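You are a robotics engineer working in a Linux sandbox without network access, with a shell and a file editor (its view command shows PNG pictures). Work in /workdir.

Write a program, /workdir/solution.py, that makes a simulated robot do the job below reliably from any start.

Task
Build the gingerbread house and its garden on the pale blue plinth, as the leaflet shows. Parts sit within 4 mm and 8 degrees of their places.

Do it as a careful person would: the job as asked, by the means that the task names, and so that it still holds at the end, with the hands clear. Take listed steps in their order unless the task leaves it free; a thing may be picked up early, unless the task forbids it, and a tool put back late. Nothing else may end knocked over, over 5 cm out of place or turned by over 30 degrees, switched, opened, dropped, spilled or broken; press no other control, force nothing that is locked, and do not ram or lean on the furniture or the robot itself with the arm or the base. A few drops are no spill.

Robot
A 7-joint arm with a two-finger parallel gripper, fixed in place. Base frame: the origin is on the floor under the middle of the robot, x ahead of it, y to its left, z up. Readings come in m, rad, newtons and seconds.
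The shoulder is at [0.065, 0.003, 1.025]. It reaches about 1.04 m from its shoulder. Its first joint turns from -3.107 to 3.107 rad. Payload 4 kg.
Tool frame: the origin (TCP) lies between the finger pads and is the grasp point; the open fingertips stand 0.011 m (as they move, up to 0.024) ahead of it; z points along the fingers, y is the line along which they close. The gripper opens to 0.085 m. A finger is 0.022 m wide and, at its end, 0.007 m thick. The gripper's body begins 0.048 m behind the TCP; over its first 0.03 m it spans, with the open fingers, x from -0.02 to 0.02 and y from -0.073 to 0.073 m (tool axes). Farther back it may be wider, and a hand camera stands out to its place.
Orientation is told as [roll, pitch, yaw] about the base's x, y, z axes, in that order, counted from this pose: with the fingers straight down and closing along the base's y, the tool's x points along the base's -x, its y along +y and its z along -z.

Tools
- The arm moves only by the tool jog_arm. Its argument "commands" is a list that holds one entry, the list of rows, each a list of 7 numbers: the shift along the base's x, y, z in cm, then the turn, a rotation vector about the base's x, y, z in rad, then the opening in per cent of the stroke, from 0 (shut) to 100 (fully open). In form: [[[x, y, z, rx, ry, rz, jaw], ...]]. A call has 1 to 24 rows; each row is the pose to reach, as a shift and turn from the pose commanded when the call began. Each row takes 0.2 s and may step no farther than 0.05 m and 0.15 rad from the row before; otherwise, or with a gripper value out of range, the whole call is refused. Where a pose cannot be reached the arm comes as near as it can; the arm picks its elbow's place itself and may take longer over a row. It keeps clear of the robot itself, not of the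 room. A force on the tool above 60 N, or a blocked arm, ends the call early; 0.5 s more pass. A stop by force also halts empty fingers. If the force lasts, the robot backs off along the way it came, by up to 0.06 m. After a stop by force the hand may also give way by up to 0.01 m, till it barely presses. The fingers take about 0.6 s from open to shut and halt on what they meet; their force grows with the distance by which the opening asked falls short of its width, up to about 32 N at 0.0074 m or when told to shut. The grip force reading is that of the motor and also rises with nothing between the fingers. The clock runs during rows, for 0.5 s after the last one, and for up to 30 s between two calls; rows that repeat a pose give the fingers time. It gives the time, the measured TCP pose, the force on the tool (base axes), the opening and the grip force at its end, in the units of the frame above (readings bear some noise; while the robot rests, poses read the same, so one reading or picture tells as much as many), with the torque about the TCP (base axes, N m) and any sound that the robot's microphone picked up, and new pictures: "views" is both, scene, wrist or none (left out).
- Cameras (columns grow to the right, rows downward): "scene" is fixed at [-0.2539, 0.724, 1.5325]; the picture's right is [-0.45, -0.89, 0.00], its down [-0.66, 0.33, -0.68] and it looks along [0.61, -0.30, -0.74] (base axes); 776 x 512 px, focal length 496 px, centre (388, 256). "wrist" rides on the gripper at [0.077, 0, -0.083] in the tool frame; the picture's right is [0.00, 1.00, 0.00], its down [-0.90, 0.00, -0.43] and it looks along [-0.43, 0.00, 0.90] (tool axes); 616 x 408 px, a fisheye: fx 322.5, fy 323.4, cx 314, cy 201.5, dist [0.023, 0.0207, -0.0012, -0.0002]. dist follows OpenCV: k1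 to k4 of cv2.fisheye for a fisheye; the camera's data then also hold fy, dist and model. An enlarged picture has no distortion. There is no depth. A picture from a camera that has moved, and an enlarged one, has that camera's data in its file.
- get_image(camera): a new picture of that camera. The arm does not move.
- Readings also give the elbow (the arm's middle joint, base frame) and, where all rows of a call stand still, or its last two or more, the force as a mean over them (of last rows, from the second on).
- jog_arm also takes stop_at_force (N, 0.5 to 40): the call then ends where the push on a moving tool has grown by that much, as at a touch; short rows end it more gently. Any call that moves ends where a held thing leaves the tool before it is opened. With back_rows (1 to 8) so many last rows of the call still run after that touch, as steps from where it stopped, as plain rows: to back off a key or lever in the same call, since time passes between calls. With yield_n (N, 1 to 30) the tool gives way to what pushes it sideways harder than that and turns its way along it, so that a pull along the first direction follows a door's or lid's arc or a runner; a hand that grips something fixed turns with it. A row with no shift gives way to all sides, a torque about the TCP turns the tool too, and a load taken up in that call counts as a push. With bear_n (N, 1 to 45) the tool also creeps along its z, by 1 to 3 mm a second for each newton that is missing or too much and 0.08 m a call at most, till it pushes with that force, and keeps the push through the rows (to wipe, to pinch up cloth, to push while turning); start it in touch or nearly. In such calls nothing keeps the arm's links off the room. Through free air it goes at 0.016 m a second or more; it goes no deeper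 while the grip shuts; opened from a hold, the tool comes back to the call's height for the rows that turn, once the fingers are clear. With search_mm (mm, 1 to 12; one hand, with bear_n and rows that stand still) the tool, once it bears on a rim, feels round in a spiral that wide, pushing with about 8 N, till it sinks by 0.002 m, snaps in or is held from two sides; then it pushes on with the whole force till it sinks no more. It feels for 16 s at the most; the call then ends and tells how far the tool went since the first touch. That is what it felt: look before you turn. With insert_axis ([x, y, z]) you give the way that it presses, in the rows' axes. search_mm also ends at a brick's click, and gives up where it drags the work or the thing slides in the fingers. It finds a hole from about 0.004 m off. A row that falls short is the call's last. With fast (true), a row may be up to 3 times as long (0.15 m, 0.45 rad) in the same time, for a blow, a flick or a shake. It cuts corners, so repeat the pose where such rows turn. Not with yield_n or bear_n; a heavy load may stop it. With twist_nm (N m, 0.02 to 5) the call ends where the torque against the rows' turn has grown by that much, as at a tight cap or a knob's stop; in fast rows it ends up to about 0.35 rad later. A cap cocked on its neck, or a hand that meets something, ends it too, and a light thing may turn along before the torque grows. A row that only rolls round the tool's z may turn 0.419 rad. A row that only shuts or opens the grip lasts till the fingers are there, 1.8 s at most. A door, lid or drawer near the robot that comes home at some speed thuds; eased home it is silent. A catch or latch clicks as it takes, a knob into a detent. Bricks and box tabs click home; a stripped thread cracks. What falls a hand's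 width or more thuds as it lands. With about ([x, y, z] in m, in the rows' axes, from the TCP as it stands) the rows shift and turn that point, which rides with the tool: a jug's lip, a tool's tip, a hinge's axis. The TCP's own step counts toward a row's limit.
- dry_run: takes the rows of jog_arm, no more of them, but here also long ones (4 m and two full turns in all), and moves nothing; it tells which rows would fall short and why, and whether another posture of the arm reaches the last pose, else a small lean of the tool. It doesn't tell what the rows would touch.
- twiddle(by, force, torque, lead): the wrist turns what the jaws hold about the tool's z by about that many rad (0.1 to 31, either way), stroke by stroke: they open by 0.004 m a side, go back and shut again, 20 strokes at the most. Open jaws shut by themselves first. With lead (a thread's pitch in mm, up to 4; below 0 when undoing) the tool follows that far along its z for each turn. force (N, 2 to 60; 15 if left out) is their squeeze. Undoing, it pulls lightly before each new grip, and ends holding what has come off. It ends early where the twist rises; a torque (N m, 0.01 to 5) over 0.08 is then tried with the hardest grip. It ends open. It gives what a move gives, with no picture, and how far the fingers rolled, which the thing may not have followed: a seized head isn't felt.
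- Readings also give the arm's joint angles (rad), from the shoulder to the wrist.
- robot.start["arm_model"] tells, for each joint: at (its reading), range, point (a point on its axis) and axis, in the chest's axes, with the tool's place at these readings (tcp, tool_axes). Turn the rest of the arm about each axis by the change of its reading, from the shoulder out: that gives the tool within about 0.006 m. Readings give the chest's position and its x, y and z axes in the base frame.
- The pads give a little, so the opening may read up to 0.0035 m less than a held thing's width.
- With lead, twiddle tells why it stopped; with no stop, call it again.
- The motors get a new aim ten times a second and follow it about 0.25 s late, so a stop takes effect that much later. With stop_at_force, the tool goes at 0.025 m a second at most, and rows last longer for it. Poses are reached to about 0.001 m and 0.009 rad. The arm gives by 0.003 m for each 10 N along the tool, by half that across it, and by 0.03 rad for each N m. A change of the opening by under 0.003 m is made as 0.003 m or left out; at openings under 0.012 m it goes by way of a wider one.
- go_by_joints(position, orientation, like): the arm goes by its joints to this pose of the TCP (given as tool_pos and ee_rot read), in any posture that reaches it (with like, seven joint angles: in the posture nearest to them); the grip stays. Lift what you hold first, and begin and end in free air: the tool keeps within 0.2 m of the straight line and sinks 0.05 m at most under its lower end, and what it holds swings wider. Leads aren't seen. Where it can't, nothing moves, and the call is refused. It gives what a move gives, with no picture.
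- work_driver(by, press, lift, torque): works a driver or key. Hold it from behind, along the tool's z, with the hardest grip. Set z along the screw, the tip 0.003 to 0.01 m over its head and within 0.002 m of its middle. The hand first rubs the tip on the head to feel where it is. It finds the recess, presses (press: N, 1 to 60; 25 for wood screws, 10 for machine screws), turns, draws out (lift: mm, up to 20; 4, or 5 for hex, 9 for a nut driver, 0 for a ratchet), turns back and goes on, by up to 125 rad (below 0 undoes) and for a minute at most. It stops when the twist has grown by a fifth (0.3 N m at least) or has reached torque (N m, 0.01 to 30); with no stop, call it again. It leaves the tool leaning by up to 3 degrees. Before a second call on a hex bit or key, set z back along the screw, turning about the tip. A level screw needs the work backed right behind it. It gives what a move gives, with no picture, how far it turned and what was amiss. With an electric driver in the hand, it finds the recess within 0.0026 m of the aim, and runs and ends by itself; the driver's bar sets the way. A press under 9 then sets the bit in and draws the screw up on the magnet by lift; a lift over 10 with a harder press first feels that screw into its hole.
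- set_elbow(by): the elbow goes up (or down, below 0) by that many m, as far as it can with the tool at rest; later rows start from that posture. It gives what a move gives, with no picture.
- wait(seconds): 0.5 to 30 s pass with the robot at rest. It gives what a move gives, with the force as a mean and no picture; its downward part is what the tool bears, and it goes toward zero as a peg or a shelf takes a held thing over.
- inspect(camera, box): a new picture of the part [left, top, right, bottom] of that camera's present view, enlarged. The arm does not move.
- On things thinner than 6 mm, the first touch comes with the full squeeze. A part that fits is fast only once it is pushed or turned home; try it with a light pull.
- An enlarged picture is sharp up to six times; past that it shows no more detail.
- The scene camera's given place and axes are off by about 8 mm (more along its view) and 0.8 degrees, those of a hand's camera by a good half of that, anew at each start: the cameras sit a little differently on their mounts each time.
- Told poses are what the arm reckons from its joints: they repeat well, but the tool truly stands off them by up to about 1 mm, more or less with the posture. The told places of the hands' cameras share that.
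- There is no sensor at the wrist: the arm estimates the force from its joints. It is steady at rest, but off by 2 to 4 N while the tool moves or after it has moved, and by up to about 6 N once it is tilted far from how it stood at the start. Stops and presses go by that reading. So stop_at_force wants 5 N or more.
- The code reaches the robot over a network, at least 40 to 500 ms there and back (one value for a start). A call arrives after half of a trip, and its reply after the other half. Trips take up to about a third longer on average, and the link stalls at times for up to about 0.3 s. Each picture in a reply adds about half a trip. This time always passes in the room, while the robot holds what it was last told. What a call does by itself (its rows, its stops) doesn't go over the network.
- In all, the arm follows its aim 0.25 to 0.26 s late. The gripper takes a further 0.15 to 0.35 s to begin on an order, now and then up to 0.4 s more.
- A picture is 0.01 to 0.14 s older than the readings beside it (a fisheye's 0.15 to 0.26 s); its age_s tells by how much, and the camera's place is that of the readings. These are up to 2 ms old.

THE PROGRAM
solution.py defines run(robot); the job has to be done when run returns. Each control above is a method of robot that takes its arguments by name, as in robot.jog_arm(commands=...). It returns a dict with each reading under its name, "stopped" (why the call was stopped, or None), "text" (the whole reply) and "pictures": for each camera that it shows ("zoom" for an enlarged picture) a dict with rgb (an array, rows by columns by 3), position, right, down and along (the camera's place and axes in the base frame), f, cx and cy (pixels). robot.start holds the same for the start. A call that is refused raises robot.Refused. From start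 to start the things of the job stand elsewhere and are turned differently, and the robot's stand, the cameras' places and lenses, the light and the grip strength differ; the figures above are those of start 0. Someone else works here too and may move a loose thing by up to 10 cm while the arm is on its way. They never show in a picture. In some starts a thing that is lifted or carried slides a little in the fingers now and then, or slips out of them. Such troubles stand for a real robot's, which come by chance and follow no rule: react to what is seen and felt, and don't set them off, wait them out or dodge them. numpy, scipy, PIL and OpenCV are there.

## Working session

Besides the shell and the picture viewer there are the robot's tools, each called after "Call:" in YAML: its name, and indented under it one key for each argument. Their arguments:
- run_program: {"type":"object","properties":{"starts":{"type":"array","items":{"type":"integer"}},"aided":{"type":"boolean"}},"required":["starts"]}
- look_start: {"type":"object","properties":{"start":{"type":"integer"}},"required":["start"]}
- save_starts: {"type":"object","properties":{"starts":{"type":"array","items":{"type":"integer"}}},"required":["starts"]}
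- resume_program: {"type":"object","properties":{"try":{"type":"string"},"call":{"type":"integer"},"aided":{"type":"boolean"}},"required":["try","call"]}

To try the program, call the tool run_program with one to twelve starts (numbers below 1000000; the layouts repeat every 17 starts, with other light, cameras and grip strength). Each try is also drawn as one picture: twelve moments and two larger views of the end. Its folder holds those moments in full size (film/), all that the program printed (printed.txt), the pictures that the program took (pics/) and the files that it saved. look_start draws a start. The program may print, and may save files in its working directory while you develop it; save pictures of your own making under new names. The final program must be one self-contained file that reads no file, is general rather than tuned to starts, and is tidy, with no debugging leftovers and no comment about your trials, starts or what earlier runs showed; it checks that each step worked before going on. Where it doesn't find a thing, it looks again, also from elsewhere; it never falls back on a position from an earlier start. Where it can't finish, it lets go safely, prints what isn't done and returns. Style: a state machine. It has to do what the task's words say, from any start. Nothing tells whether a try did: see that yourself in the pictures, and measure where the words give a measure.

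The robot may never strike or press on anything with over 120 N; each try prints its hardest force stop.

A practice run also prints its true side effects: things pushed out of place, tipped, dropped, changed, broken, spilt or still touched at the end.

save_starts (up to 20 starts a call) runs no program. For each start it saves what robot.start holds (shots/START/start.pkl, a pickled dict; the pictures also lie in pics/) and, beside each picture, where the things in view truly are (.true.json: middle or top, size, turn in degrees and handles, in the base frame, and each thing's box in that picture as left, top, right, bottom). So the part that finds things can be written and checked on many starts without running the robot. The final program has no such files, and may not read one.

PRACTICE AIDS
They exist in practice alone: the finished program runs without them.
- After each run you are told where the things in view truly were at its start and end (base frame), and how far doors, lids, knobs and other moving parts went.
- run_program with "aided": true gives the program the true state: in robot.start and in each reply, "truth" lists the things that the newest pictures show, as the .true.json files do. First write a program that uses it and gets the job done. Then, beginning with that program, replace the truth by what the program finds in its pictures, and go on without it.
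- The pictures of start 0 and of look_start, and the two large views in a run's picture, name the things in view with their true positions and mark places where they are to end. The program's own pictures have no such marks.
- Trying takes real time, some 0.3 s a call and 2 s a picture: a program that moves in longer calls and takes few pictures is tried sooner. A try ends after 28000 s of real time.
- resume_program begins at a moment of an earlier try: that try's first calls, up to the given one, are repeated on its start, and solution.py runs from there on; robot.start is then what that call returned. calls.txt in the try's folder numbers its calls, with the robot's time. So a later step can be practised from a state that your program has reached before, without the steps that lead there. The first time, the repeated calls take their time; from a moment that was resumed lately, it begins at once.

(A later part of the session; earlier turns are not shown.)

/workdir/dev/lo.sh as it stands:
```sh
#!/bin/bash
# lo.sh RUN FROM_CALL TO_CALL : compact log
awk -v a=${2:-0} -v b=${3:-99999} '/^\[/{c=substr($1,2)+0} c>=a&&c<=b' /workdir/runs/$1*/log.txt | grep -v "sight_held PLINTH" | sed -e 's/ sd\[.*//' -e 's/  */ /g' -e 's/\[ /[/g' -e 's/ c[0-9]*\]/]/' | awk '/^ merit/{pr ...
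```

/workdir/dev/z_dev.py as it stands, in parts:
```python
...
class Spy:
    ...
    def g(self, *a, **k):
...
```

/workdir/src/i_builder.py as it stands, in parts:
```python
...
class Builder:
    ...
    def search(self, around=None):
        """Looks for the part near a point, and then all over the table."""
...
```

```bash
cd /workdir; cat > dev/t20.py <<'E'
import re,glob,sys,collections
D=collections.defaultdict(list)
for pat in sys.argv[1:]:
  for f in sorted(glob.glob(f'/workdir/runs/{pat}*/log.txt')):
    L=open(f).read().split('\n');g=None
    for i,l in enumerate(L):
        if '] carry' in l: g=re.search(r' g([\d.]+)',l).group(1)
        m=re.search(r'sight_held (\w+) q([\d.]+) L\d+ d\[(.*?)\]\[(.*?)\]',l)
        if m and m.group(1)!='PLINTH' and g:
            d=[float(x) for x in (m.group(3)+' '+m.group(4)).split()]
            D[m.group(1)].append(f"{f.split('start')[1].split('/')[0]}:g{g} z{d[2]:+.1f} x{d[0]:+.0f}y{d[1]:+.0f} r{max(abs(x) for x in d[3:5]):.0f}");g=None
for k,v in D.items(): print(k,' | '.join(v))
E
python dev/t20.py 017
```

```text
DOOR_GABLE 12:g3.0 z+1.6 x-0y+0 r0 | 19:g2.4 z-2.2 x-4y+0 r1 | 19:g3.2 z+1.0 x-1y+0 r1 | 20:g3.0 z+0.1 x+0y+0 r0 | 21:g2.1 z+1.8 x+1y-0 r1 | 23:g3.8 z+1.0 x-1y-0 r0 | 25:g3.5 z+0.9 x+1y+0 r1
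WINDOW_GABLE 12:g3.9 z+1.6 x-0y-0 r0 | 19:g2.2 z+0.9 x-0y+0 r0 | 20:g3.4 z+0.2 x-0y+0 r0 | 21:g2.6 z+1.2 x+0y-0 r0 | 23:g3.2 z+1.4 x-0y+0 r0 | 25:g3.6 z+0.7 x-0y-0 r0
WALL 12:g4.5 z+1.4 x+0y-0 r1 | 12:g5.0 z+0.8 x-1y-0 r1 | 19:g2.6 z+3.8 x-1y-0 r0 | 20:g3.8 z+0.5 x-0y+1 r0 | 20:g4.0 z+0.6 x-1y+0 r0 | 21:g2.3 z+0.5 x-2y+1 r0 | 21:g2.0 z+0.8 x+1y-1 r1 | 23:g3.5 z+0.9 x-1y+0 r0 | 23:g3.6 z+0.6 x-1y+0 r0 | 25:g2.8 z+1.1 x-1y+0 r1
PANEL 12:g6.5 z-0.3 x+0y+2 r2 | 12:g9.6 z-0.4 x+0y-0 r1 | 19:g3.9 z+1.4 x-0y+0 r3 | 19:g3.6 z+1.7 x+1y-1 r3 | 19:g4.0 z-1.1 x-1y+0 r4 | 19:g4.3 z-1.1 x-0y+0 r2 | 19:g4.2 z-1.3 x+0y+0 r2 | 19:g4.1 z+1.0 x+1y-1 r3 | 19:g4.3 z-0.9 x+0y-0 r0 | 19:g4.6 z-2.3 x-1y-2 r8 | 19:g4.2 z-2.0 x-2y-2 r9 | 20:g4.7 z+1.0 x-0y-0 r0 | 20:g7.6 z+0.4 x+0y+1 r0 | 21:g4.1 z+0.1 x+0y-0 r0 | 21:g4.8 z+0.7 x+1y-0 r0 | 23:g5.0 z-0.3 x-0y-1 r0 | 23:g3.4 z+0.6 x+0y+0 r0 | 25:g4.9 z+0.5 x+1y-0 r1 | 25:g7.6 z+0.1 x+1y+0 r0
ROLL 12:g3.9 z-1.5 x+0y-1 r0 | 19:g2.9 z+2.4 x+0y+0 r1 | 20:g3.1 z+0.7 x+1y+0 r1 | 21:g3.0 z+0.5 x-1y-0 r0 | 25:g3.7 z-1.6 x+0y+0 r1
CHIMNEY 12:g5.3 z+0.5 x-0y+1 r0 | 19:g3.0 z+3.0 x+0y-0 r1 | 20:g5.2 z-0.0 x+1y-1 r1 | 21:g4.0 z-5.5 x-4y-0 r5 | 25:g4.3 z+0.8 x+1y+0 r0
DARK_TREE 12:g2.5 z+1.1 x+0y+0 r1 | 12:g3.8 z+1.2 x-1y+1 r1 | 19:g2.2 z+0.6 x+1y+0 r1 | 19:g2.3 z+1.1 x-2y+0 r1 | 20:g2.9 z+1.5 x+2y-1 r0 | 20:g2.5 z+0.0 x+0y-0 r0 | 21:g3.9 z+1.5 x+0y-0 r1 | 21:g2.7 z+0.9 x+0y+0 r0 | 23:g4.3 z+1.2 x+2y-1 r0 | 23:g2.9 z+1.0 x+1y-0 r0 | 25:g2.3 z+1.4 x+0y-0 r1 | 25:g3.1 z+0.7 x-2y+1 r1
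LIGHT_TREE 12:g3.4 z+0.3 x+2y+0 r1 | 12:g4.1 z+1.3 x+1y+0 r0 | 19:g2.4 z+2.5 x-0y-0 r0 | 19:g2.5 z+3.4 x+1y+1 r0 | 19:g2.9 z+1.4 x+1y-1 r1 | 19:g2.9 z-1.2 x-5y-0 r2 | 19:g3.3 z+1.3 x-6y-0 r3 | 20:g2.7 z+1.4 x-0y-1 r1 | 20:g3.2 z+1.3 x-0y-1 r1 | 21:g2.5 z+0.1 x-0y-1 r1 | 21:g3.1 z+1.2 x-1y-0 r1 | 23:g3.0 z+0.0 x+0y-0 r1 | 23:g3.3 z+1.4 x+0y+0 r1 | 25:g2.0 z+0.2 x+2y+0 r0 | 25:g2.9 z+0.7 x+0y-0 r1
FIGURE 12:g5.4 z+1.0 x+0y+0 r0 | 19:g2.0 z-1.7 x-2y+0 r2 | 20:g4.0 z+1.3 x+0y-0 r0 | 21:g2.5 z+1.2 x+0y-0 r1 | 23:g3.5 z+0.6 x+0y-0 r0 | 25:g3.7 z+0.6 x+0y+0 r2
CANDY 12:g4.4 z+0.8 x+0y+0 r0 | 12:g36.0 z+1.2 x-0y-0 r1 | 19:g13.0 z-0.4 x+0y-0 r0 | 19:g2.9 z-0.8 x-0y-0 r0 | 20:g3.8 z+0.7 x+1y-0 r0 | 20:g29.6 z+0.8 x+1y-1 r0 | 21:g3.6 z+1.0 x+0y-0 r0 | 21:g12.0 z+1.2 x-0y-1 r0 | 23:g3.5 z+0.7 x-2y-0 r0 | 23:g16.4 z+0.8 x-1y-0 r0 | 25:g28.0 z+1.2 x+0y+0 r0 | 25:g28.1 z+0.2 x+0y-0 r0 | 25:g27.3 z+1.3 x+1y+0 r0
FENCE 12:g5.2 z+0.7 x+0y-0 r1 | 12:g4.9 z+0.1 x-0y-0 r1 | 19:g4.2 z-0.2 x+1y-0 r0 | 19:g3.4 z+0.8 x+1y-0 r0 | 20:g3.9 z-0.5 x-0y+0 r0 | 20:g4.0 z+1.3 x+1y-1 r1 | 21:g3.6 z+1.0 x+1y-0 r0 | 21:g2.4 z-0.4 x-2y-0 r0 | 23:g2.8 z+0.2 x-0y+0 r1 | 23:g3.3 z-0.3 x-0y-0 r0 | 25:g4.0 z+0.5 x-0y-0 r0 | 25:g3.5 z+2.0 x-2y+0 r2
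ORANGE_GUMDROP 19:g3.0 z+0.1 x+0y+0 r0 | 20:g3.6 z-0.7 x+1y-0 r0 | 21:g2.7 z+0.5 x-0y+0 r1 | 23:g3.8 z+0.3 x-1y-0 r2 | 25:g3.6 z-0.9 x-0y+0 r0
PURPLE_GUMDROP 19:g2.7 z-0.6 x-0y-1 r0 | 21:g2.6 z-0.9 x-0y+0 r0 | 21:g3.6 z-1.0 x-1y+0 r1 | 23:g2.9 z-0.3 x+1y-0 r0
DOOR 20:g3.2 z+1.5 x-0y-1 r0 | 25:g2.9 z+1.7 x-2y+1 r0
```

```bash
cd /workdir; dev/lo.sh 017_start12 850 935; for s in 20 25; do echo == $s; grep -A22 -m1 "examine purple" runs/017_start$s/log.txt | grep -v "held PLINTH" | sed -e 's/ sd\[.*//' | cut -c1-150; done; grep -n -E "search purple|examine ridge|search ridge" runs/017_start2[035]/log.txt | cut -c1-100
```

```text
[856 t1438] reach orange gumdrop w30.8 g0.1 F[0. -1. -0.] 
 fit182 sight_part ORANGE_GUMDROP q0.72 L81 d[1. -0.8 -0.1][-0.2 -0.2 -0. ] m0.59
 fit183 sight_part ORANGE_GUMDROP q0.47 L84 d[0.3 -0.7 -0.2][-0. 0.1 -0. ] m0.15
[866 t1462] examine orange gumdrop w30.8 g0.1 F[1. 0. -1.] 
 fit184 examine ORANGE_GUMDROP q0.54 L149 d[-0.5 0.9 -1.2][-0.4 0. -0.1] m0.53
[875 t1478] reach orange gumdrop w30.8 g0.2 F[1. -1. 2.] 
 fit185 sight_part ORANGE_GUMDROP q0.75 L82 d[-0. -0.4 0.1][-0.6 0. 0. ] m0.63
 fit186 sight_part ORANGE_GUMDROP q0.45 L84 d[0.3 0. 0.1][-0.2 -0.1 0. ] m0.13
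[884 t1499] examine orange gumdrop w30.8 g0.1 F[1. -0. -1.] 
 fit187 examine ORANGE_GUMDROP q0.52 L149 d[0. 0.4 0.1][0.5 0.1 -0.4] m0.50
[894 t1515] reach orange gumdrop w30.8 g0.0 F[0. 0. -0.] 
 fit188 sight_part ORANGE_GUMDROP q0.73 L82 d[-0.1 -0.3 0. ][-0.4 0.1 -0. ] m0.56
 fit189 sight_part ORANGE_GUMDROP q0.44 L84 d[0.1 -0.2 0. ][-0.1 0.1 -0. ] m0.16
SKIPPED orange gumdrop
[903 t1536] choose orange gumdrop w30.8 g0.0 F[-1. -2. -1.] off[-281.2 -323.4 -7.2][-0.9 0. 1.1] done=True
[903 t1536] examine purple gumdrop w30.8 g0.0 F[-1. -2. -1.] 
 fit190 examine PURPLE_GUMDROP q0.57 L150 d[0.3 -0.6 1. ][0.4 -1.3 0.4] m0.55
[912 t1552] reach purple gumdrop w30.8 g0.1 F[-1. -2. -1.] 
 fit191 sight_part PURPLE_GUMDROP q0.67 L78 d[-0.2 0. -0. ][-0.1 -0.1 -0. ] m0.64
 fit192 sight_part PURPLE_GUMDROP q0.55 L82 d[0.3 -0.3 -0.1][-0.1 -0.1 0. ] m0.44
[919 t1566] grip w30.8 g0.1 F[1. -0. -0.] plan 0.2 g0.0 pk0.1 z[0. 0. -1.] x[1. 0. 0.] -> z[0. -0. -1.] x[0.7 0.7 -0. ] r2 True
 STOPPED jog_arm stopped in row 3: the held thing left the tool; the commanded pose is now the measured one time_s: 1568.8 tool_pos: [0.4279, 0.3093, 0.7644] ee_rot: [-0.
[920 t1569] recover w21.3 g2.2 F[0. -0. 0.] 
[922 t1572] choose purple gumdrop w16.0 g0.1 F[-0. -0. -0.] off[188.2 231.2 -1.4][-0. -0.8 -74.9] done=False
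[922 t1572] examine purple gumdrop w16.0 g0.1 F[-0. -0. -0.] 
 fit193 examine PURPLE_GUMDROP q0.49 L154 d[-2.2 0.7 -1.5][-0.7 2.2 1.1] m0.46
[931 t1586] reach purple gumdrop w16.0 g0.1 F[0. 1. -0.] 
 fit194 sight_part PURPLE_GUMDROP q0.40 L78 d[2.2 -0.7 0.2][-0.6 0.1 -0.2] m0.36
 fit195 sight_part PURPLE_GUMDROP q0.36 L82 d[0.1 0.3 0.1][-0.6 0.1 -0.1] m0.23
== 20
[674 t872 c70] examine purple gumdrop w27.2 g0.2 F[ 1. -0. -1.] 
   fit179 examine PURPLE_GUMDROP q0.64 L148 d[-0.4 -0.1  1.2][-0.  -0.9  1.4]
   merit 0.61
[685 t892 c70] reach purple gumdrop w27.2 g0.0 F[ 0. -0. -0.] 
   fit180 sight_part PURPLE_GUMDROP q0.64 L77 d[ 0.4 -0.   0. ][0.3 0.4 0.1]
   merit 0.54
   fit181 sight_part PURPLE_GUMDROP q0.45 L80 d[-0.1  0.1  0. ][0.2 0.1 0.1]
   merit 0.13
[696 t919 c75] examine purple gumdrop w31.2 g0.1 F[-0. -0.  0.] 
   fit182 examine PURPLE_GUMDROP q0.58 L147 d[-0.4 -0.2 -0.2][-0.   0.2 -1.2]
   merit 0.56
[705 t932 c75] reach purple gumdrop w31.2 g0.2 F[-0.  0. -0.] 
   fit183 sight_part PURPLE_GUMDROP q0.65 L77 d[0.3 0.5 0. ][0.2 0.2 0.1]
   merit 0.53
   fit184 sight_part PURPLE_GUMDROP q0.46 L80 d[0.1 0.1 0.1][0.2 0.1 0. ]
   merit 0.17
[715 t950 c77] examine purple gumdrop w31.2 g0.1 F[-0. -0. -1.] 
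   fit185 examine PURPLE_GUMDROP q0.66 L148 d[-0.2 -0.4 -0.1][-0.3 -0.4  0.4]
   merit 0.64
[724 t963 c77] reach purple gumdrop w31.2 g0.1 F[ 0. -0. -1.] 
   fit186 sight_part PURPLE_GUMDROP q0.63 L77 d[ 0.2  0.4 -0. ][0.2 0.2 0.1]
   merit 0.52
   fit187 sight_part PURPLE_GUMDROP q0.44 L80 d[ 0.2 -0.2  0.1][0.2 0.2 0. ]
== 25
[639 t1062 c75] examine purple gumdrop w27.2 g0.0 F[ 0. -1.  1.] 
   fit168 examine PURPLE_GUMDROP q0.61 L148 d[-0.3 -0.2  1.5][-0.2 -0.5 -0.3]
   merit 0.60
[650 t1085 c75] reach purple gumdrop w27.2 g0.1 F[ 2. -1.  1.] 
   fit169 sight_part PURPLE_GUMDROP q0.69 L77 d[-0.3 -0.1 -0. ][-0.2  0.2  0.1]
   merit 0.68
   fit170 sight_part PURPLE_GUMDROP q0.59 L80 d[0.1 0.3 0. ][-0.2  0.1  0.1]
   merit 0.52
[657 t1098 c77] grip  w31.3 g0.1 F[ 1. -1.  2.] plan 0.1 g0.0 pk0.0 z[ 0.  0. -1.] x[0.9 0.5 0. ] -> z[-0.  0. -1.] x[-0.3 -1.   0. ] r2 True
[667 t1117 c77] let_go  w24.5 g0.0 F[ 1. -1.  2.] 
[669 t1121 c77] choose purple gumdrop w31.3 g0.1 F[ 1. -0. -0.] off[-283.2 -132.7   -0.9][  -0.1    0.7 -105.5] done=False
[669 t1121 c77] examine purple gumdrop w31.3 g0.1 F[ 1. -0. -0.] 
   fit171 examine PURPLE_GUMDROP q0.53 L154 d[ 0.9  0.1 -1.2][ 1.2 -1.3  0.6]
   merit 0.51
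[677 t1134 c77] reach purple gumdrop w31.3 g0.1 F[ 2. -0.  1.] 
   fit172 sight_part PURPLE_GUMDROP q0.44 L77 d[ 0.3 -1.   0. ][ 0.1 -0.1 -0. ]
   merit 0.41
   fit173 sight_part PURPLE_GUMDROP q0.46 L81 d[-1.4  0.6  0. ][ 0.2  0.2 -0.2]
   merit 0.33
[687 t1158 c79] grip  w31.3 g0.0 F[-0. -0.  2.] plan 0.1 g0.0 pk0.0 z[-0. -0. -1.] x[-1. -0.  0.] -> z[-0.  0. -1.] x[-0.3 -1.   0. ] r2 True
[697 t1178 c79] let_go  w24.5 g0.1 F[-0. -0.  2.] 
SKIPPED purple gumdrop
[699 t1181 c79] choose purple gumdrop w31.3 g0.0 F[ 1. -1.  1.] off[-283.6 -132.3   -2.1][  -0.1   -1.5 -105.1] done=True
runs/017_start20/log.txt:179:[289 t399 c46] examine ridge roll w27.2 g0.1 F[1. 0. 0.] 
runs/017_start23/log.txt:178:[290 t379 c43] examine ridge roll w26.5 g0.1 F[-0.  3.  0.] 
runs/017_start23/log.txt:183:[298 t392 c44] examine ridge roll w26.5 g0.0 F[1. 1. 4.] 
runs/017_start25/log.txt:159:[259 t454 c45] examine ridge roll w27.2 g0.0 F[-1.  1.  1.] 
```

```bash
cd /workdir/dev; python rl.py 017_start12 183 190 192 193 195 s=270 c=4 h=1; cp ../pics/m.png ../pics/a.png; python rl.py 017_start25 168 170 171 172 173 s=270 c=4; python - <<'E'
import cv2,numpy as np
cv2.imwrite('/workdir/pics/m.png',np.vstack([cv2.imread('/workdir/pics/a.png'),cv2.imread('/workdir/pics/m.png')]))
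E
```

```text
(no output)
```

View /workdir/pics/m.png

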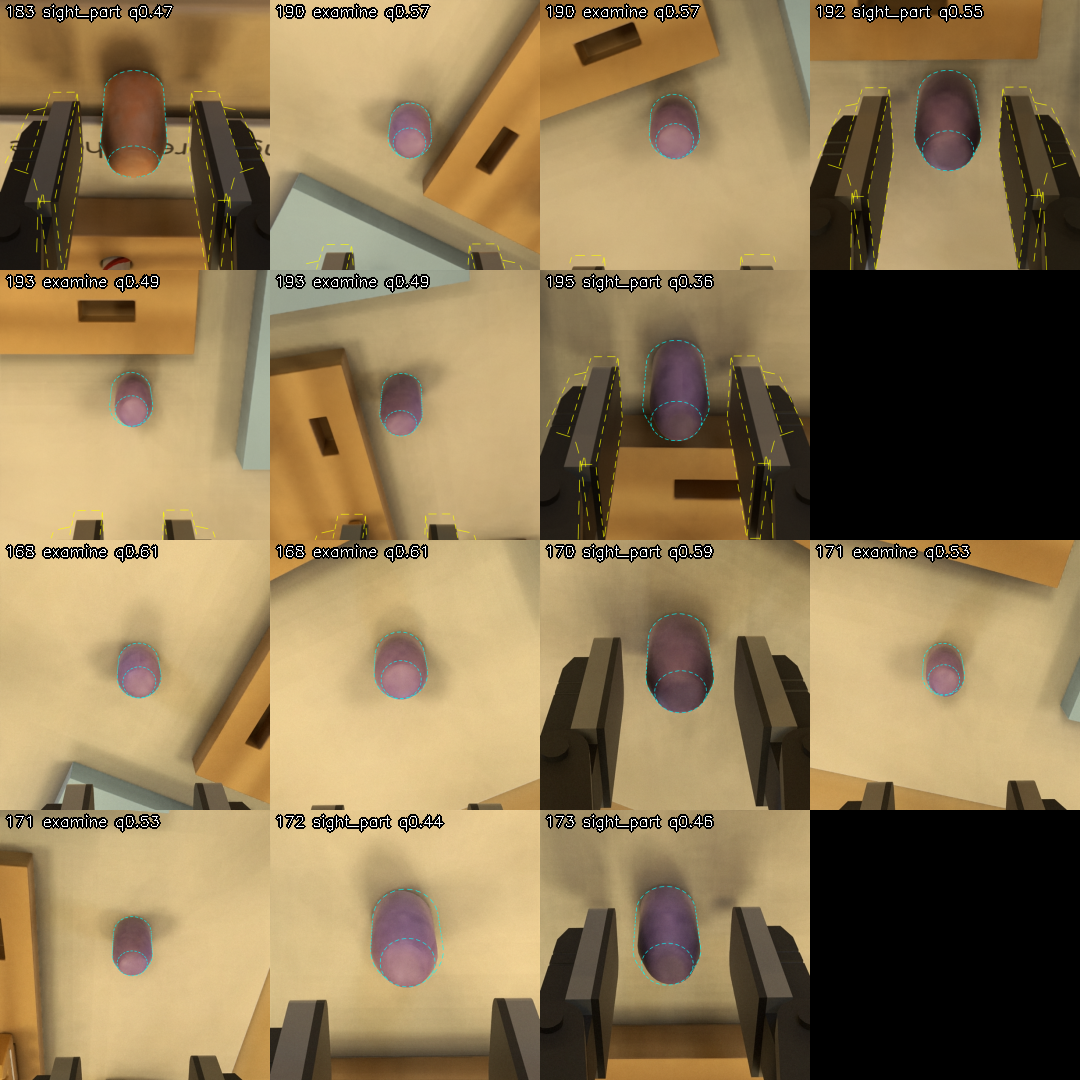

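```bash
cd /workdir; for s in 12 19 20 21 23 25; do awk -v s=$s '/\] reach/{p=$5" "$6} /\] grip/{c=substr($1,2)+0} /\] carry/{if(p~/gumdrop|candy|roof|chim|roll/) printf "%s %s %s n%d; ",substr(p,1,9),$5,$6,substr($1,2)-c}END{print ""}' runs/017_start$s/log.txt; done; dev/lo.sh 017_start23 290 310; dev/lo.sh 017_start12 1100 1200 | cut -c1-130
```

```text
left roof w17.9 g6.5 n2; right roo w17.9 g9.6 n2; ridge rol w11.5 g3.9 n2; chimney w w36.4 g5.3 n2; right can w10.1 g4.4 n2; left cand w10.1 g36.0 n2; 
left roof w17.9 g3.9 n2; left roof w17.9 g3.6 n2; left roof w18.5 g4.0 n24; left roof w17.9 g4.3 n41; left roof w18.5 g4.2 n71; left roof w17.9 g4.1 n2; right roo w17.9 g4.3 n2; right roo w17.9 g4.6 n24; right roo w17.9 g4.2 n35; ridge rol w12.0 g2.9 n2; chimney w w22.7 g3.0 n2; orange gu w17.5 g3.0 n2; purple gu w17.5 g2.7 n2; right can w10.0 g13.0 n4; left cand w10.0 g2.9 n2; 
left roof w17.9 g4.7 n2; right roo w17.9 g7.6 n2; ridge rol w12.0 g3.1 n2; chimney w w36.4 g5.2 n2; orange gu w17.5 g3.6 n2; right can w10.0 g3.8 n2; left cand w10.0 g29.6 n2; 
left roof w18.0 g3.7 n2; left roof w18.0 g4.1 n2; right roo w18.0 g4.8 n2; ridge rol w12.1 g3.0 n2; chimney w w22.8 g4.0 n2; orange gu w17.7 g2.7 n2; purple gu w17.7 g2.6 n2; purple gu w17.7 g3.6 n8; right can w10.0 g3.6 n2; left cand w10.0 g12.0 n2; 
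left roof w17.9 g5.0 n2; right roo w17.9 g3.4 n2; orange gu w17.7 g3.8 n2; purple gu w17.7 g2.9 n2; right can w9.9 g3.5 n2; left cand w9.9 g16.4 n2; 
left roof w18.0 g4.9 n2; right roo w18.0 g7.6 n2; ridge rol w11.9 g3.7 n2; chimney w w36.4 g4.3 n2; orange gu w17.7 g3.6 n2; right can w9.9 g28.0 n2; right can w9.9 g28.1 n19; left cand w9.9 g27.3 n2; 

[290 t379] choose right roof panel w26.5 g0.1 F[-0. 3. 0.] off[-0.4 -1.5 0.8][-0. 0. -0.2] done=True
[290 t379] examine ridge roll w26.5 g0.1 F[-0. 3. 0.] 
 fit75 examine ROLL q0.64 L519 d[-0.8 -2.3 2.3][1. 0.6 0.3] m0.55
[298 t392] reach ridge roll w26.5 g0.0 F[1. 1. 4.] 
[298 t392] choose ridge roll w26.5 g0.0 F[1. 1. 4.] 
[298 t392] examine ridge roll w26.5 g0.0 F[1. 1. 4.] 
 fit76 examine ROLL q0.65 L520 d[-0.1 -0.1 0. ][1.3 -0. 0. ] m0.56
[306 t404] reach ridge roll w26.5 g0.1 F[2. 0. 2.] 
SKIPPED ridge roll
[306 t404] choose ridge roll w26.5 g0.1 F[2. 0. 2.] 
[306 t404] examine chimney w26.5 g0.1 F[2. 0. 2.] 
 fit77 examine CHIMNEY q0.67 L454 d[0.8 -0.5 -1.1][0.1 -0.2 1. ] m0.65

[1108 t1853] release w6.7 g4.3 F[2. -2. 1.] off[0.4 0. 0.5][0.1 0.1 0.1] done=False
[1110 t1860] check w15.7 g0.0 F[2. -2. -2.] off[0.4 -0. 0.3][0.1 0.1 0. ] done=False
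 fit252 check FENCE q0.51 L391 d[-0.7 -0.1 0.4][0. -0.5 -0.3] m0.25
 fit253 check FENCE q0.44 L386 d[0.4 0.3 0.4][0.9 0.4 -0. ] m0.20
[1130 t1892] choose left fence w15.7 g0.1 F[1. -2. 0.] off[0.1 0.2 1.1][1. 0. -0.2] done=False
[1130 t1892] examine left fence w15.7 g0.1 F[1. -2. 0.] 
 fit254 examine FENCE q0.50 L453 d[-0.7 1.7 0.2][2.6 0. -0.1] m0.26
[1139 t1906] search left fence w15.7 g0.0 F[0. 1. 2.] 
SKIPPED left fence
[1187 t2000] choose left fence w15.7 g0.0 F[-1. 1. 1.] 
[1187 t2000] review w15.7 g0.0 F[-1. 1. 1.] 
[1187 t2000] finish w15.7 g0.0 F[-1. 1. 1.] 
```

```bash
cd /workdir && wc -l src/*.py dev/*.py && cat src/a_geometry.py src/b_kit.py
```

```text
   259 src/a_geometry.py
   109 src/b_kit.py
   284 src/c_vision.py
   177 src/e_arm.py
   189 src/f_parts.py
   154 src/h_plan.py
   392 src/i_builder.py
  1564 dev/_all.py
     3 dev/ed.py
    22 dev/ld.py
    38 dev/lg.py
    55 dev/lib0.py
    14 dev/mk.py
    12 dev/mont.py
    43 dev/rl.py
    11 dev/t1.py
     9 dev/t10.py
    56 dev/t11.py
    12 dev/t12.py
    19 dev/t13.py
    17 dev/t14.py
     9 dev/t15.py
    22 dev/t16.py
    24 dev/t17.py
     6 dev/t18.py
    20 dev/t19.py
    59 dev/t2.py
    12 dev/t20.py
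    10 dev/t3.py
    14 dev/t4.py
    17 dev/t5.py
    16 dev/t6.py
     8 dev/t7.py
    15 dev/t8.py
     7 dev/t9.py
    36 dev/vis0.py
    13 dev/x_grip.py
    35 dev/x_survey.py
    98 dev/z_dev.py
  3860 total
"""Builds the gingerbread house and its garden on the plinth, step by step as the leaflet shows.

The kit's parts are described by their shapes.  Each is found by fitting its shape to the pictures, gripped just
hard enough to carry it, measured again in the hand above its place, let down, and checked.  `Builder` is the state
machine that does this; everything before it is geometry, vision and arm handling.

Poses are 4 x 4 matrices in the base frame, in metres.  Shapes are written down in millimetres.
"""
import collections
import contextlib
import functools
import itertools
import math

import cv2
import numpy as np
from scipy.interpolate import interp1d
from scipy.ndimage import gaussian_filter1d
from scipy.optimize import least_squares
from scipy.spatial import ConvexHull
from scipy.spatial.transform import Rotation, Slerp

MM = 0.001
DEG = math.pi / 180
X_AXIS, Y_AXIS, UP = np.eye(3)


# ---------------------------------------------------------------------------------------------------- geometry

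def turn(vector):
    """Rotation matrix of a rotation vector."""
    return cv2.Rodrigues(np.asarray(vector, float))[0]


def turn_of(matrix):
    """Rotation vector of a rotation matrix."""
    return Rotation.from_matrix(matrix).as_rotvec()


def frame(position=(0, 0, 0), rotation=None):
    pose = np.eye(4)
    pose[:3, 3] = position
    if rotation is not None:
        pose[:3, :3] = rotation
    return pose


def at(x=0, y=0, z=0, yaw=0, pitch=0, roll=0):
    """Pose from millimetres and degrees."""
    rotation = turn(UP * yaw * DEG) @ turn(Y_AXIS * pitch * DEG) @ turn(X_AXIS * roll * DEG)
    return frame(np.array([x, y, z]) * MM, rotation)


def inverse(pose):
    return frame(-pose[:3, :3].T @ pose[:3, 3], pose[:3, :3].T)


def placed(pose, points):
    return np.asarray(points) @ pose[:3, :3].T + pose[:3, 3]


def shifted(pose, shift):
    return frame(pose[:3, 3] + shift, pose[:3, :3])


def motion(six):
    """Pose of a small motion: three shifts, then a rotation vector."""
    return frame(six[:3], turn(six[3:]))


def motion_of(pose):
    return np.r_[pose[:3, 3], turn_of(pose[:3, :3])]


def unit(vectors):
    return vectors / (np.linalg.norm(vectors, axis=-1, keepdims=True) + 1e-12)


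def wrapped(angle):
    return (angle + math.pi) % (2 * math.pi) - math.pi


def turn_between(a, b):
    """Rotation vector that takes the direction a to the direction b by the shortest way."""
    axis = np.cross(a, b)
    return unit(axis) * math.atan2(np.linalg.norm(axis), np.dot(a, b))


def box(x, y, z):
    """Corners of a box; a single number stands for the range from minus to plus that number."""
    return np.array(list(itertools.product(*[(-r, r) if np.isscalar(r) else r for r in (x, y, z)])), float)


def circle(x, y, radius, sides=24):
    angles = np.arange(sides) * 2 * math.pi / sides
    return np.c_[x + radius * np.cos(angles), y + radius * np.sin(angles)]


def rectangle(x, y, length, width):
    return np.array([[-1, -1], [1, -1], [1, 1], [-1, 1]]) * [length / 2, width / 2] + [x, y]


def stroke(start, end, width):
    start, end = np.array(start, float), np.array(end, float)
    side = unit(end - start)[::-1] * [-width / 2, width / 2]
    return np.array([start - side, end - side, end + side, start + side])


def mirrored(outline):
    return [(-a, b) for a, b in outline]


def slab(outline, thickness):
    """Corners of a plate whose outline lies in the x-z plane."""
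    return np.array([(x, y, z) for x, z in outline for y in (-thickness / 2, thickness / 2)], float)


def lathed(profile, sides=24):
    """Corners of a body of revolution about z, from (radius, height) pairs."""
    return np.vstack([np.c_[circle(0, 0, r, sides), np.full(sides, z)] for r, z in profile])


class Shape:
    """A rigid thing: convex pieces with their colours, and marks (outlines on its faces).

    It keeps samples of its edges, for fitting to pictures, and of its skin, for colour and clearance tests.
    """

    def __init__(self, pieces, marks=(), rounding=0.0, spacing=2.5):
        self.rounding, self.spacing = rounding * MM, spacing * MM
        self.hulls = [ConvexHull(np.asarray(corners, float) * MM) for corners, _ in pieces]
        self.colours, self.marks = [colour for _, colour in pieces], marks
        faces = [hull.equations[np.unique(hull.equations.round(6), axis=0, return_index=True)[1]]
                 for hull in self.hulls]
        self.planes = np.vstack(faces)
        self.first_plane = np.cumsum([0] + [len(f) for f in faces[:-1]])
        self.corners = np.vstack([hull.points[hull.vertices] for hull in self.hulls])
        self.low, self.high = self.corners.min(0), self.corners.max(0)
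        self.middle = (self.low + self.high) / 2
        self.radius = np.linalg.norm(self.corners - self.middle, axis=1).max()

    def piece_distances(self, points):
        return np.maximum.reduceat(points @ self.planes[:, :3].T + self.planes[:, 3], self.first_plane, axis=1)

    def distance(self, points):
        """How far each point is outside the shape at least; negative inside."""
        return self.piece_distances(points).min(1)

    def hides(self, points, eye):
        """Whether the shape stands between each point and the eye."""
        ray = eye - points
        offset = points @ self.planes[:, :3].T + self.planes[:, 3] + 0.15 * MM
        rate = ray @ self.planes[:, :3].T
        crossing = -offset / np.where(np.abs(rate) < 1e-12, 1e-12, rate)
        enter = np.maximum.reduceat(np.where(rate <= -1e-12, crossing, 0.0), self.first_plane, axis=1)
        leave = np.minimum.reduceat(np.where(rate > -1e-12, crossing, 1.0), self.first_plane, axis=1)
        return (np.maximum(enter, 0) < np.minimum(leave, 1)).any(1)

    def _bare(self, points, piece):
        distances = self.piece_distances(points)
        distances[:, piece] = 1
        return distances.min(1) > 0.1 * MM

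    def _along(self, start, end):
        length = np.linalg.norm(end - start)
        count = int(min(40, max(1, round(length / self.spacing))))
        return start + np.outer((np.arange(count) + 0.5) / count, end - start), length / count

    def edges(self):
        """Samples of the edges: point, tangent, both faces' normals, outward direction, length and colour."""
        rows = []
        for piece, hull in enumerate(self.hulls):
            for face, neighbours in enumerate(hull.neighbors):
                for other in neighbours[neighbours > face]:
                    first, second = hull.equations[[face, other], :3]
                    start, end = hull.points[np.intersect1d(hull.simplices[face], hull.simplices[other])]
                    if first @ second > 0.9999 or np.linalg.norm(end - start) < 0.9 * MM:
                        continue
                    points, length = self._along(start, end)
                    rows += [(p, unit(end - start), first, second, unit(first + second), length, self.colours[piece])
                             for p in points[self._bare(points, piece)]]
        for plane, outline, colour in self.marks:
            corners = placed(plane, np.c_[np.asarray(outline) * MM, np.zeros(len(outline))])
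            normal = plane[:3, 2]
            for start, end in zip(corners, np.roll(corners, -1, 0)):
                outward = unit(np.cross(end - start, normal))
                outward *= np.sign(outward @ (start - corners.mean(0)))
                points, length = self._along(start, end)
                rows += [(p, unit(end - start), normal, normal, outward, length, colour) for p in points]
        return [np.array(column) for column in zip(*rows)]

    def skin(self):
        """Evenly spread samples of the surface: point, normal and colour."""
        rng, rows = np.random.default_rng(0), []
        for piece, hull in enumerate(self.hulls):
            triangles = hull.points[hull.simplices]
            areas = np.linalg.norm(np.cross(*(triangles[:, 1:] - triangles[:, :1]).transpose(1, 0, 2)), axis=1)
            count = int(min(3000, hull.area / self.spacing ** 2)) + 1
            face = np.searchsorted(np.cumsum(areas), (np.arange(count) + 0.5) / count * areas.sum())
            points = np.einsum("nk,nkd->nd", rng.dirichlet([1, 1, 1], count), triangles[face])
            bare = self._bare(points, piece)
            rows += [(p, n, self.colours[piece]) for p, n in zip(points[bare], hull.equations[face[bare], :3])]
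        points, normals, colours = (np.array(column) for column in zip(*rows))
        colours = colours.astype("U12")
        for plane, outline, colour in self.marks:
            flat = placed(inverse(plane), points) / MM
            sides = ConvexHull(outline).equations
            colours[(np.abs(flat[:, 2]) < 2) & ((flat[:, :2] @ sides[:, :2].T + sides[:, 2]).max(1) < 0)] = colour
        return points, normals, colours

    def cloud(self):
        """Corners, edges and skin, thinned out for clearance tests."""
        points = np.vstack([self.corners, self.edges[0], self.skin[0]])
        return points[np.unique(np.floor(points / (2 * self.spacing)), axis=0, return_index=True)[1]]


class Body:
    """A shape at a pose."""

    def __init__(self, shape, pose):
        self.shape, self.pose = shape, pose

    @property
    def middle(self):
        return placed(self.pose, self.shape.middle)

    def distance(self, points, within):
        """Least distance of the points from the body, or `within` if none is nearer than that."""
        local = (points - self.pose[:3, 3]) @ self.pose[:3, :3]
        near = local[((local > self.shape.low - within) & (local < self.shape.high + within)).all(1)]
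        return min(within, self.shape.distance(near).min()) if len(near) else within

    def hides(self, points, eye):
        back = inverse(self.pose)
        points, eye = placed(back, points), placed(back, eye)
        rays, middle = unit(points - eye), self.shape.middle - eye
        near = middle @ middle - np.maximum(rays @ middle, 0) ** 2 < self.shape.radius ** 2
        hidden = np.zeros(len(points), bool)
        if near.any():
            hidden[near] = self.shape.hides(points[near], eye)
        return hidden


def gaps(movers, bodies, within):
    """For each of the bodies, its least distance from any of the movers, up to `within`."""
    points = np.vstack([placed(mover.pose, mover.shape.cloud) for mover in movers])
    low, high = points.min(0), points.max(0)
    result = np.full(len(bodies), within)
    for index, body in enumerate(bodies):
        middle = body.middle
        if np.linalg.norm(middle - np.clip(middle, low, high)) < body.shape.radius + within:
            result[index] = body.distance(points, within)
        if 0 < result[index] < within:
            corners = placed(body.pose, body.shape.corners)
            result[index] = min(mover.distance(corners, result[index]) for mover in movers)
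    return result


# ---------------------------------------------------------------------------------------------------- the kit
# The kit's frame lies in the middle of the plinth's top: x to the back, y to the left, z up.
# A plate's own frame lies in the middle of its shoulder line: x along it, y through it, z up.

PLATE = 7.0
TAB_DEPTH = 13.0
MAT_Z, TABLE_Z = -17.0, -23.0
ROOF_SLOPE, RIDGE_Z = 35.0, 92.0


def plate(colour, middle_pieces, side_pieces=(), tab=0, marks=(), side_marks=()):
    """A symmetric plate from the right halves of its middle pieces and from its right-hand pieces."""
    if tab:
        middle_pieces = [*middle_pieces, [(tab, 0), (tab, 1.5 - TAB_DEPTH), (tab - 1.5, -TAB_DEPTH)]]
    outlines = [half + mirrored(half) for half in middle_pieces]
    outlines += [outline for piece in side_pieces for outline in (piece, mirrored(piece))]
    marks = [*marks, *side_marks, *[(mirrored(outline), tint) for outline, tint in side_marks]]
    faces = [at(y=-PLATE / 2 - 0.7, roll=90), at(y=PLATE / 2 + 0.7, yaw=180, roll=90)]
    return Shape([(slab(outline, PLATE), colour) for outline in outlines],
                 [(face, outline, tint) for face in faces for outline, tint in marks], rounding=0.8)


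def gable(marks):
    body = [[(50, 0), (50, 57), (0, RIDGE_Z)]]
    hook = [[(50, 40), (55.7, 45.2), (54.1, 54.1), (50, 57)], [(55.7, 45.2), (64.5, 57.8), (59.3, 61.5), (54.1, 54.1)]]
    return plate("ginger", body, hook, 30, marks, [(stroke((0.6, 86), (46.3, 54), 1.9), "icing")])


def arc(z, radius, first):
    return [(radius * math.cos(a * DEG), z + radius * math.sin(a * DEG)) for a in range(first, 91, 30)]


DOORWAY = [(12, 2)] + arc(29, 12, 0)
DOOR_GABLE = gable([(circle(0, 65.5, 6.6, 12), "red"), (DOORWAY + mirrored(DOORWAY)[-2::-1], "dark")])
WINDOW_GABLE = gable([(circle(0, 65.5, 6.6, 12), "yellow")])
WALL = plate("ginger", [[(42, 0), (42, 54)]], tab=24)
DARK_TREE = plate("fir", [[(27, 0), (14.5, 25)]], [[(3.8, 25), (14.5, 25), (14, 26), (3.8, 26)],
                                                   [(3.8, 26), (21, 26), (8.5, 50), (5.3, 50), (3.8, 46)]], 12)
LIGHT_TREE = plate("lime", [[(21, 26.5), (2, 66)]], [[(5.3, 0), (27, 0), (14, 26.5), (3.8, 26.5), (3.8, 1.5)]])
FIGURE = plate("ginger", [[(13, 0), (9, 22)], [(9, 22), (9, 34)], [(7, 34), (7, 38)], arc(45, 10, -30)],
               [[(9, 26), (21, 25), (23, 29.5), (21, 34), (9, 34)]], 10)
DOOR = plate("crimson", [[(12, 0)] + arc(28, 12, 0)], tab=8)
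FENCE = plate("wafer", [[(27, 0), (27, 16)]],
              [[(x - 4.8, 16), (x + 4.8, 16), (x + 4.8, 22), (x, 27), (x - 4.8, 22)] for x in (7.4, 22.2)], 18,
              [(rectangle(0, 7.5, 50, 1.9), "icing")])
CANDY = Shape([(lathed([(3.8, -13), (5, -11.5), (5, 47), (3.2, 49)], 16), "icing")])
GUMDROP_PROFILE = [(7.8, 0), (9, 1.2), (9, 20.5), (6.6, 26.2), (2.5, 29)]
ORANGE_GUMDROP = Shape([(lathed(GUMDROP_PROFILE), "orange")], spacing=2)
PURPLE_GUMDROP = Shape([(lathed(GUMDROP_PROFILE), "purple")], spacing=2)
PANEL = Shape([(box(59, 31, (0, 6)), "ginger"), (lathed([(9, 6), (9, 17), (6, 20)]), "red")],
              [(at(z=7), circle(x, 0, 4.5, 12), tint)
               for x, tint in ((-42, "fir"), (-22, "yellow"), (22, "yellow"), (42, "fir"))], rounding=0.4)
ROLL = Shape([(lathed([(6, -59), (7, -58), (7, 58), (6, 59)], 16)[:, ::-1], "wafer")])
CHIMNEY_LEG = [(18, 0), (18, 18), (8, 18), (8, 5), (15, 0)]
CHIMNEY = Shape([(box(18, 11, (18, 36)), "chocolate"), (slab(CHIMNEY_LEG, 22), "chocolate"),
                 (slab(mirrored(CHIMNEY_LEG), 22), "chocolate"), (box(18.5, 11.5, (36, 39)), "icing")],
                rounding=0.4, spacing=2)

SLOTS = [(-16, 0, 7.6, 60.6), (76, 0, 7.6, 60.6), (-40, -18, 16.6, 7.6), (-40, 75, 7.6, 20.6)] + [
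    (x, side * y, length, width) for side in (1, -1)
    for x, y, length, width in ((30, 46.5, 48.6, 7.6), (40, 106, 7.6, 24.6), (-86, 75, 7.6, 36.6))]
HOLES = [(-86, 30, 5.35), (-86, -30, 5.35), (-42, -70, 9.5), (-42, -108, 9.5)]
PLINTH = Shape([(box(105, 140, (MAT_Z, 0)), "blue")],
               [(at(), outline, "socket") for outline in
                [rectangle(*slot) for slot in SLOTS] + [circle(*hole, 20) for hole in HOLES]], spacing=3)
LEAFLET_SPACE = Shape([(slab([(0, 0), (170, 290), (300, 290), (300, 0)], 900), "paper")])


def levelled(shape, pose):
    """For a round part that lies on its side, the equivalent pose whose y axis is level."""
    axis = 0 if shape is ROLL else 2
    if shape not in (ROLL, CANDY, ORANGE_GUMDROP, PURPLE_GUMDROP) or abs(pose[2, axis]) > 0.7:
        return pose
    level = unit(np.cross(UP, pose[:3, axis]))
    return frame(pose[:3, 3], turn(turn_between(pose[:3, 1], level)) @ pose[:3, :3])


# ---------------------------------------------------------------------------------------------------- the hand

def fingertip(opening):
    """How far the fingertips stand ahead of the TCP, in mm, at an opening in mm."""
    return math.sqrt(57.5 ** 2 - (opening / 2 - 5.7) ** 2) - 33.3


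@functools.lru_cache(maxsize=None)
def hand(opening, with_wrist=True):
    """The fingers, and the rest of the hand if asked for, in the tool's frame, at an opening in whole mm."""
    def link(outline, half_width):
        return np.array([(x, y, z) for y, z in outline for x in (-half_width, half_width)])

    def bar(start, end, radius, half_width):
        return link(np.vstack([circle(*start, radius, 8), circle(*end, radius, 8)]), half_width)

    half, tip = opening / 2, fingertip(opening)
    crank = 0.8 * (1 - opening / 85) - 0.12
    knuckle = (30.6 + 31.7 * math.cos(crank), -83.5 + 31.7 * math.sin(crank))
    finger = [box(11, (half, half + 7.3), (tip - 38, tip)),
              link([(half + 7, tip - 4), (half + 12, tip - 6), (half + 14, tip - 38), (half + 7, tip - 38)], 9),
              link([(half + 2, tip - 38), (half + 14, tip - 34), (half + 31, tip - 47), (half + 31, tip - 57),
                    (half + 2, tip - 52)], 13.5),
              bar((half + 7.5, tip - 44.5), (13.2, -77.5), 6.5, 19.5),
              bar((half + 25.5, tip - 51), knuckle, 6.5, 12), bar((30.6, -83.5), knuckle, 7.5, 12.5)]
    fixed = [box(19, 38, (-100, -63)), lathed([(39, -140), (39, -90)], 12), lathed([(47, -330), (43, -135)], 12),
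             box((74, 106), 14, (-116, -84)), box((35, 80), 6, (-125, -100)), box((-66, -38), 20, (-135, -80)),
             box((35, 85), 48, (-178, -135))]
    pieces = finger + [piece * [1, -1, 1] for piece in finger] + (fixed if with_wrist else [])
    return Shape([(piece, "dark") for piece in pieces], spacing=4)
```

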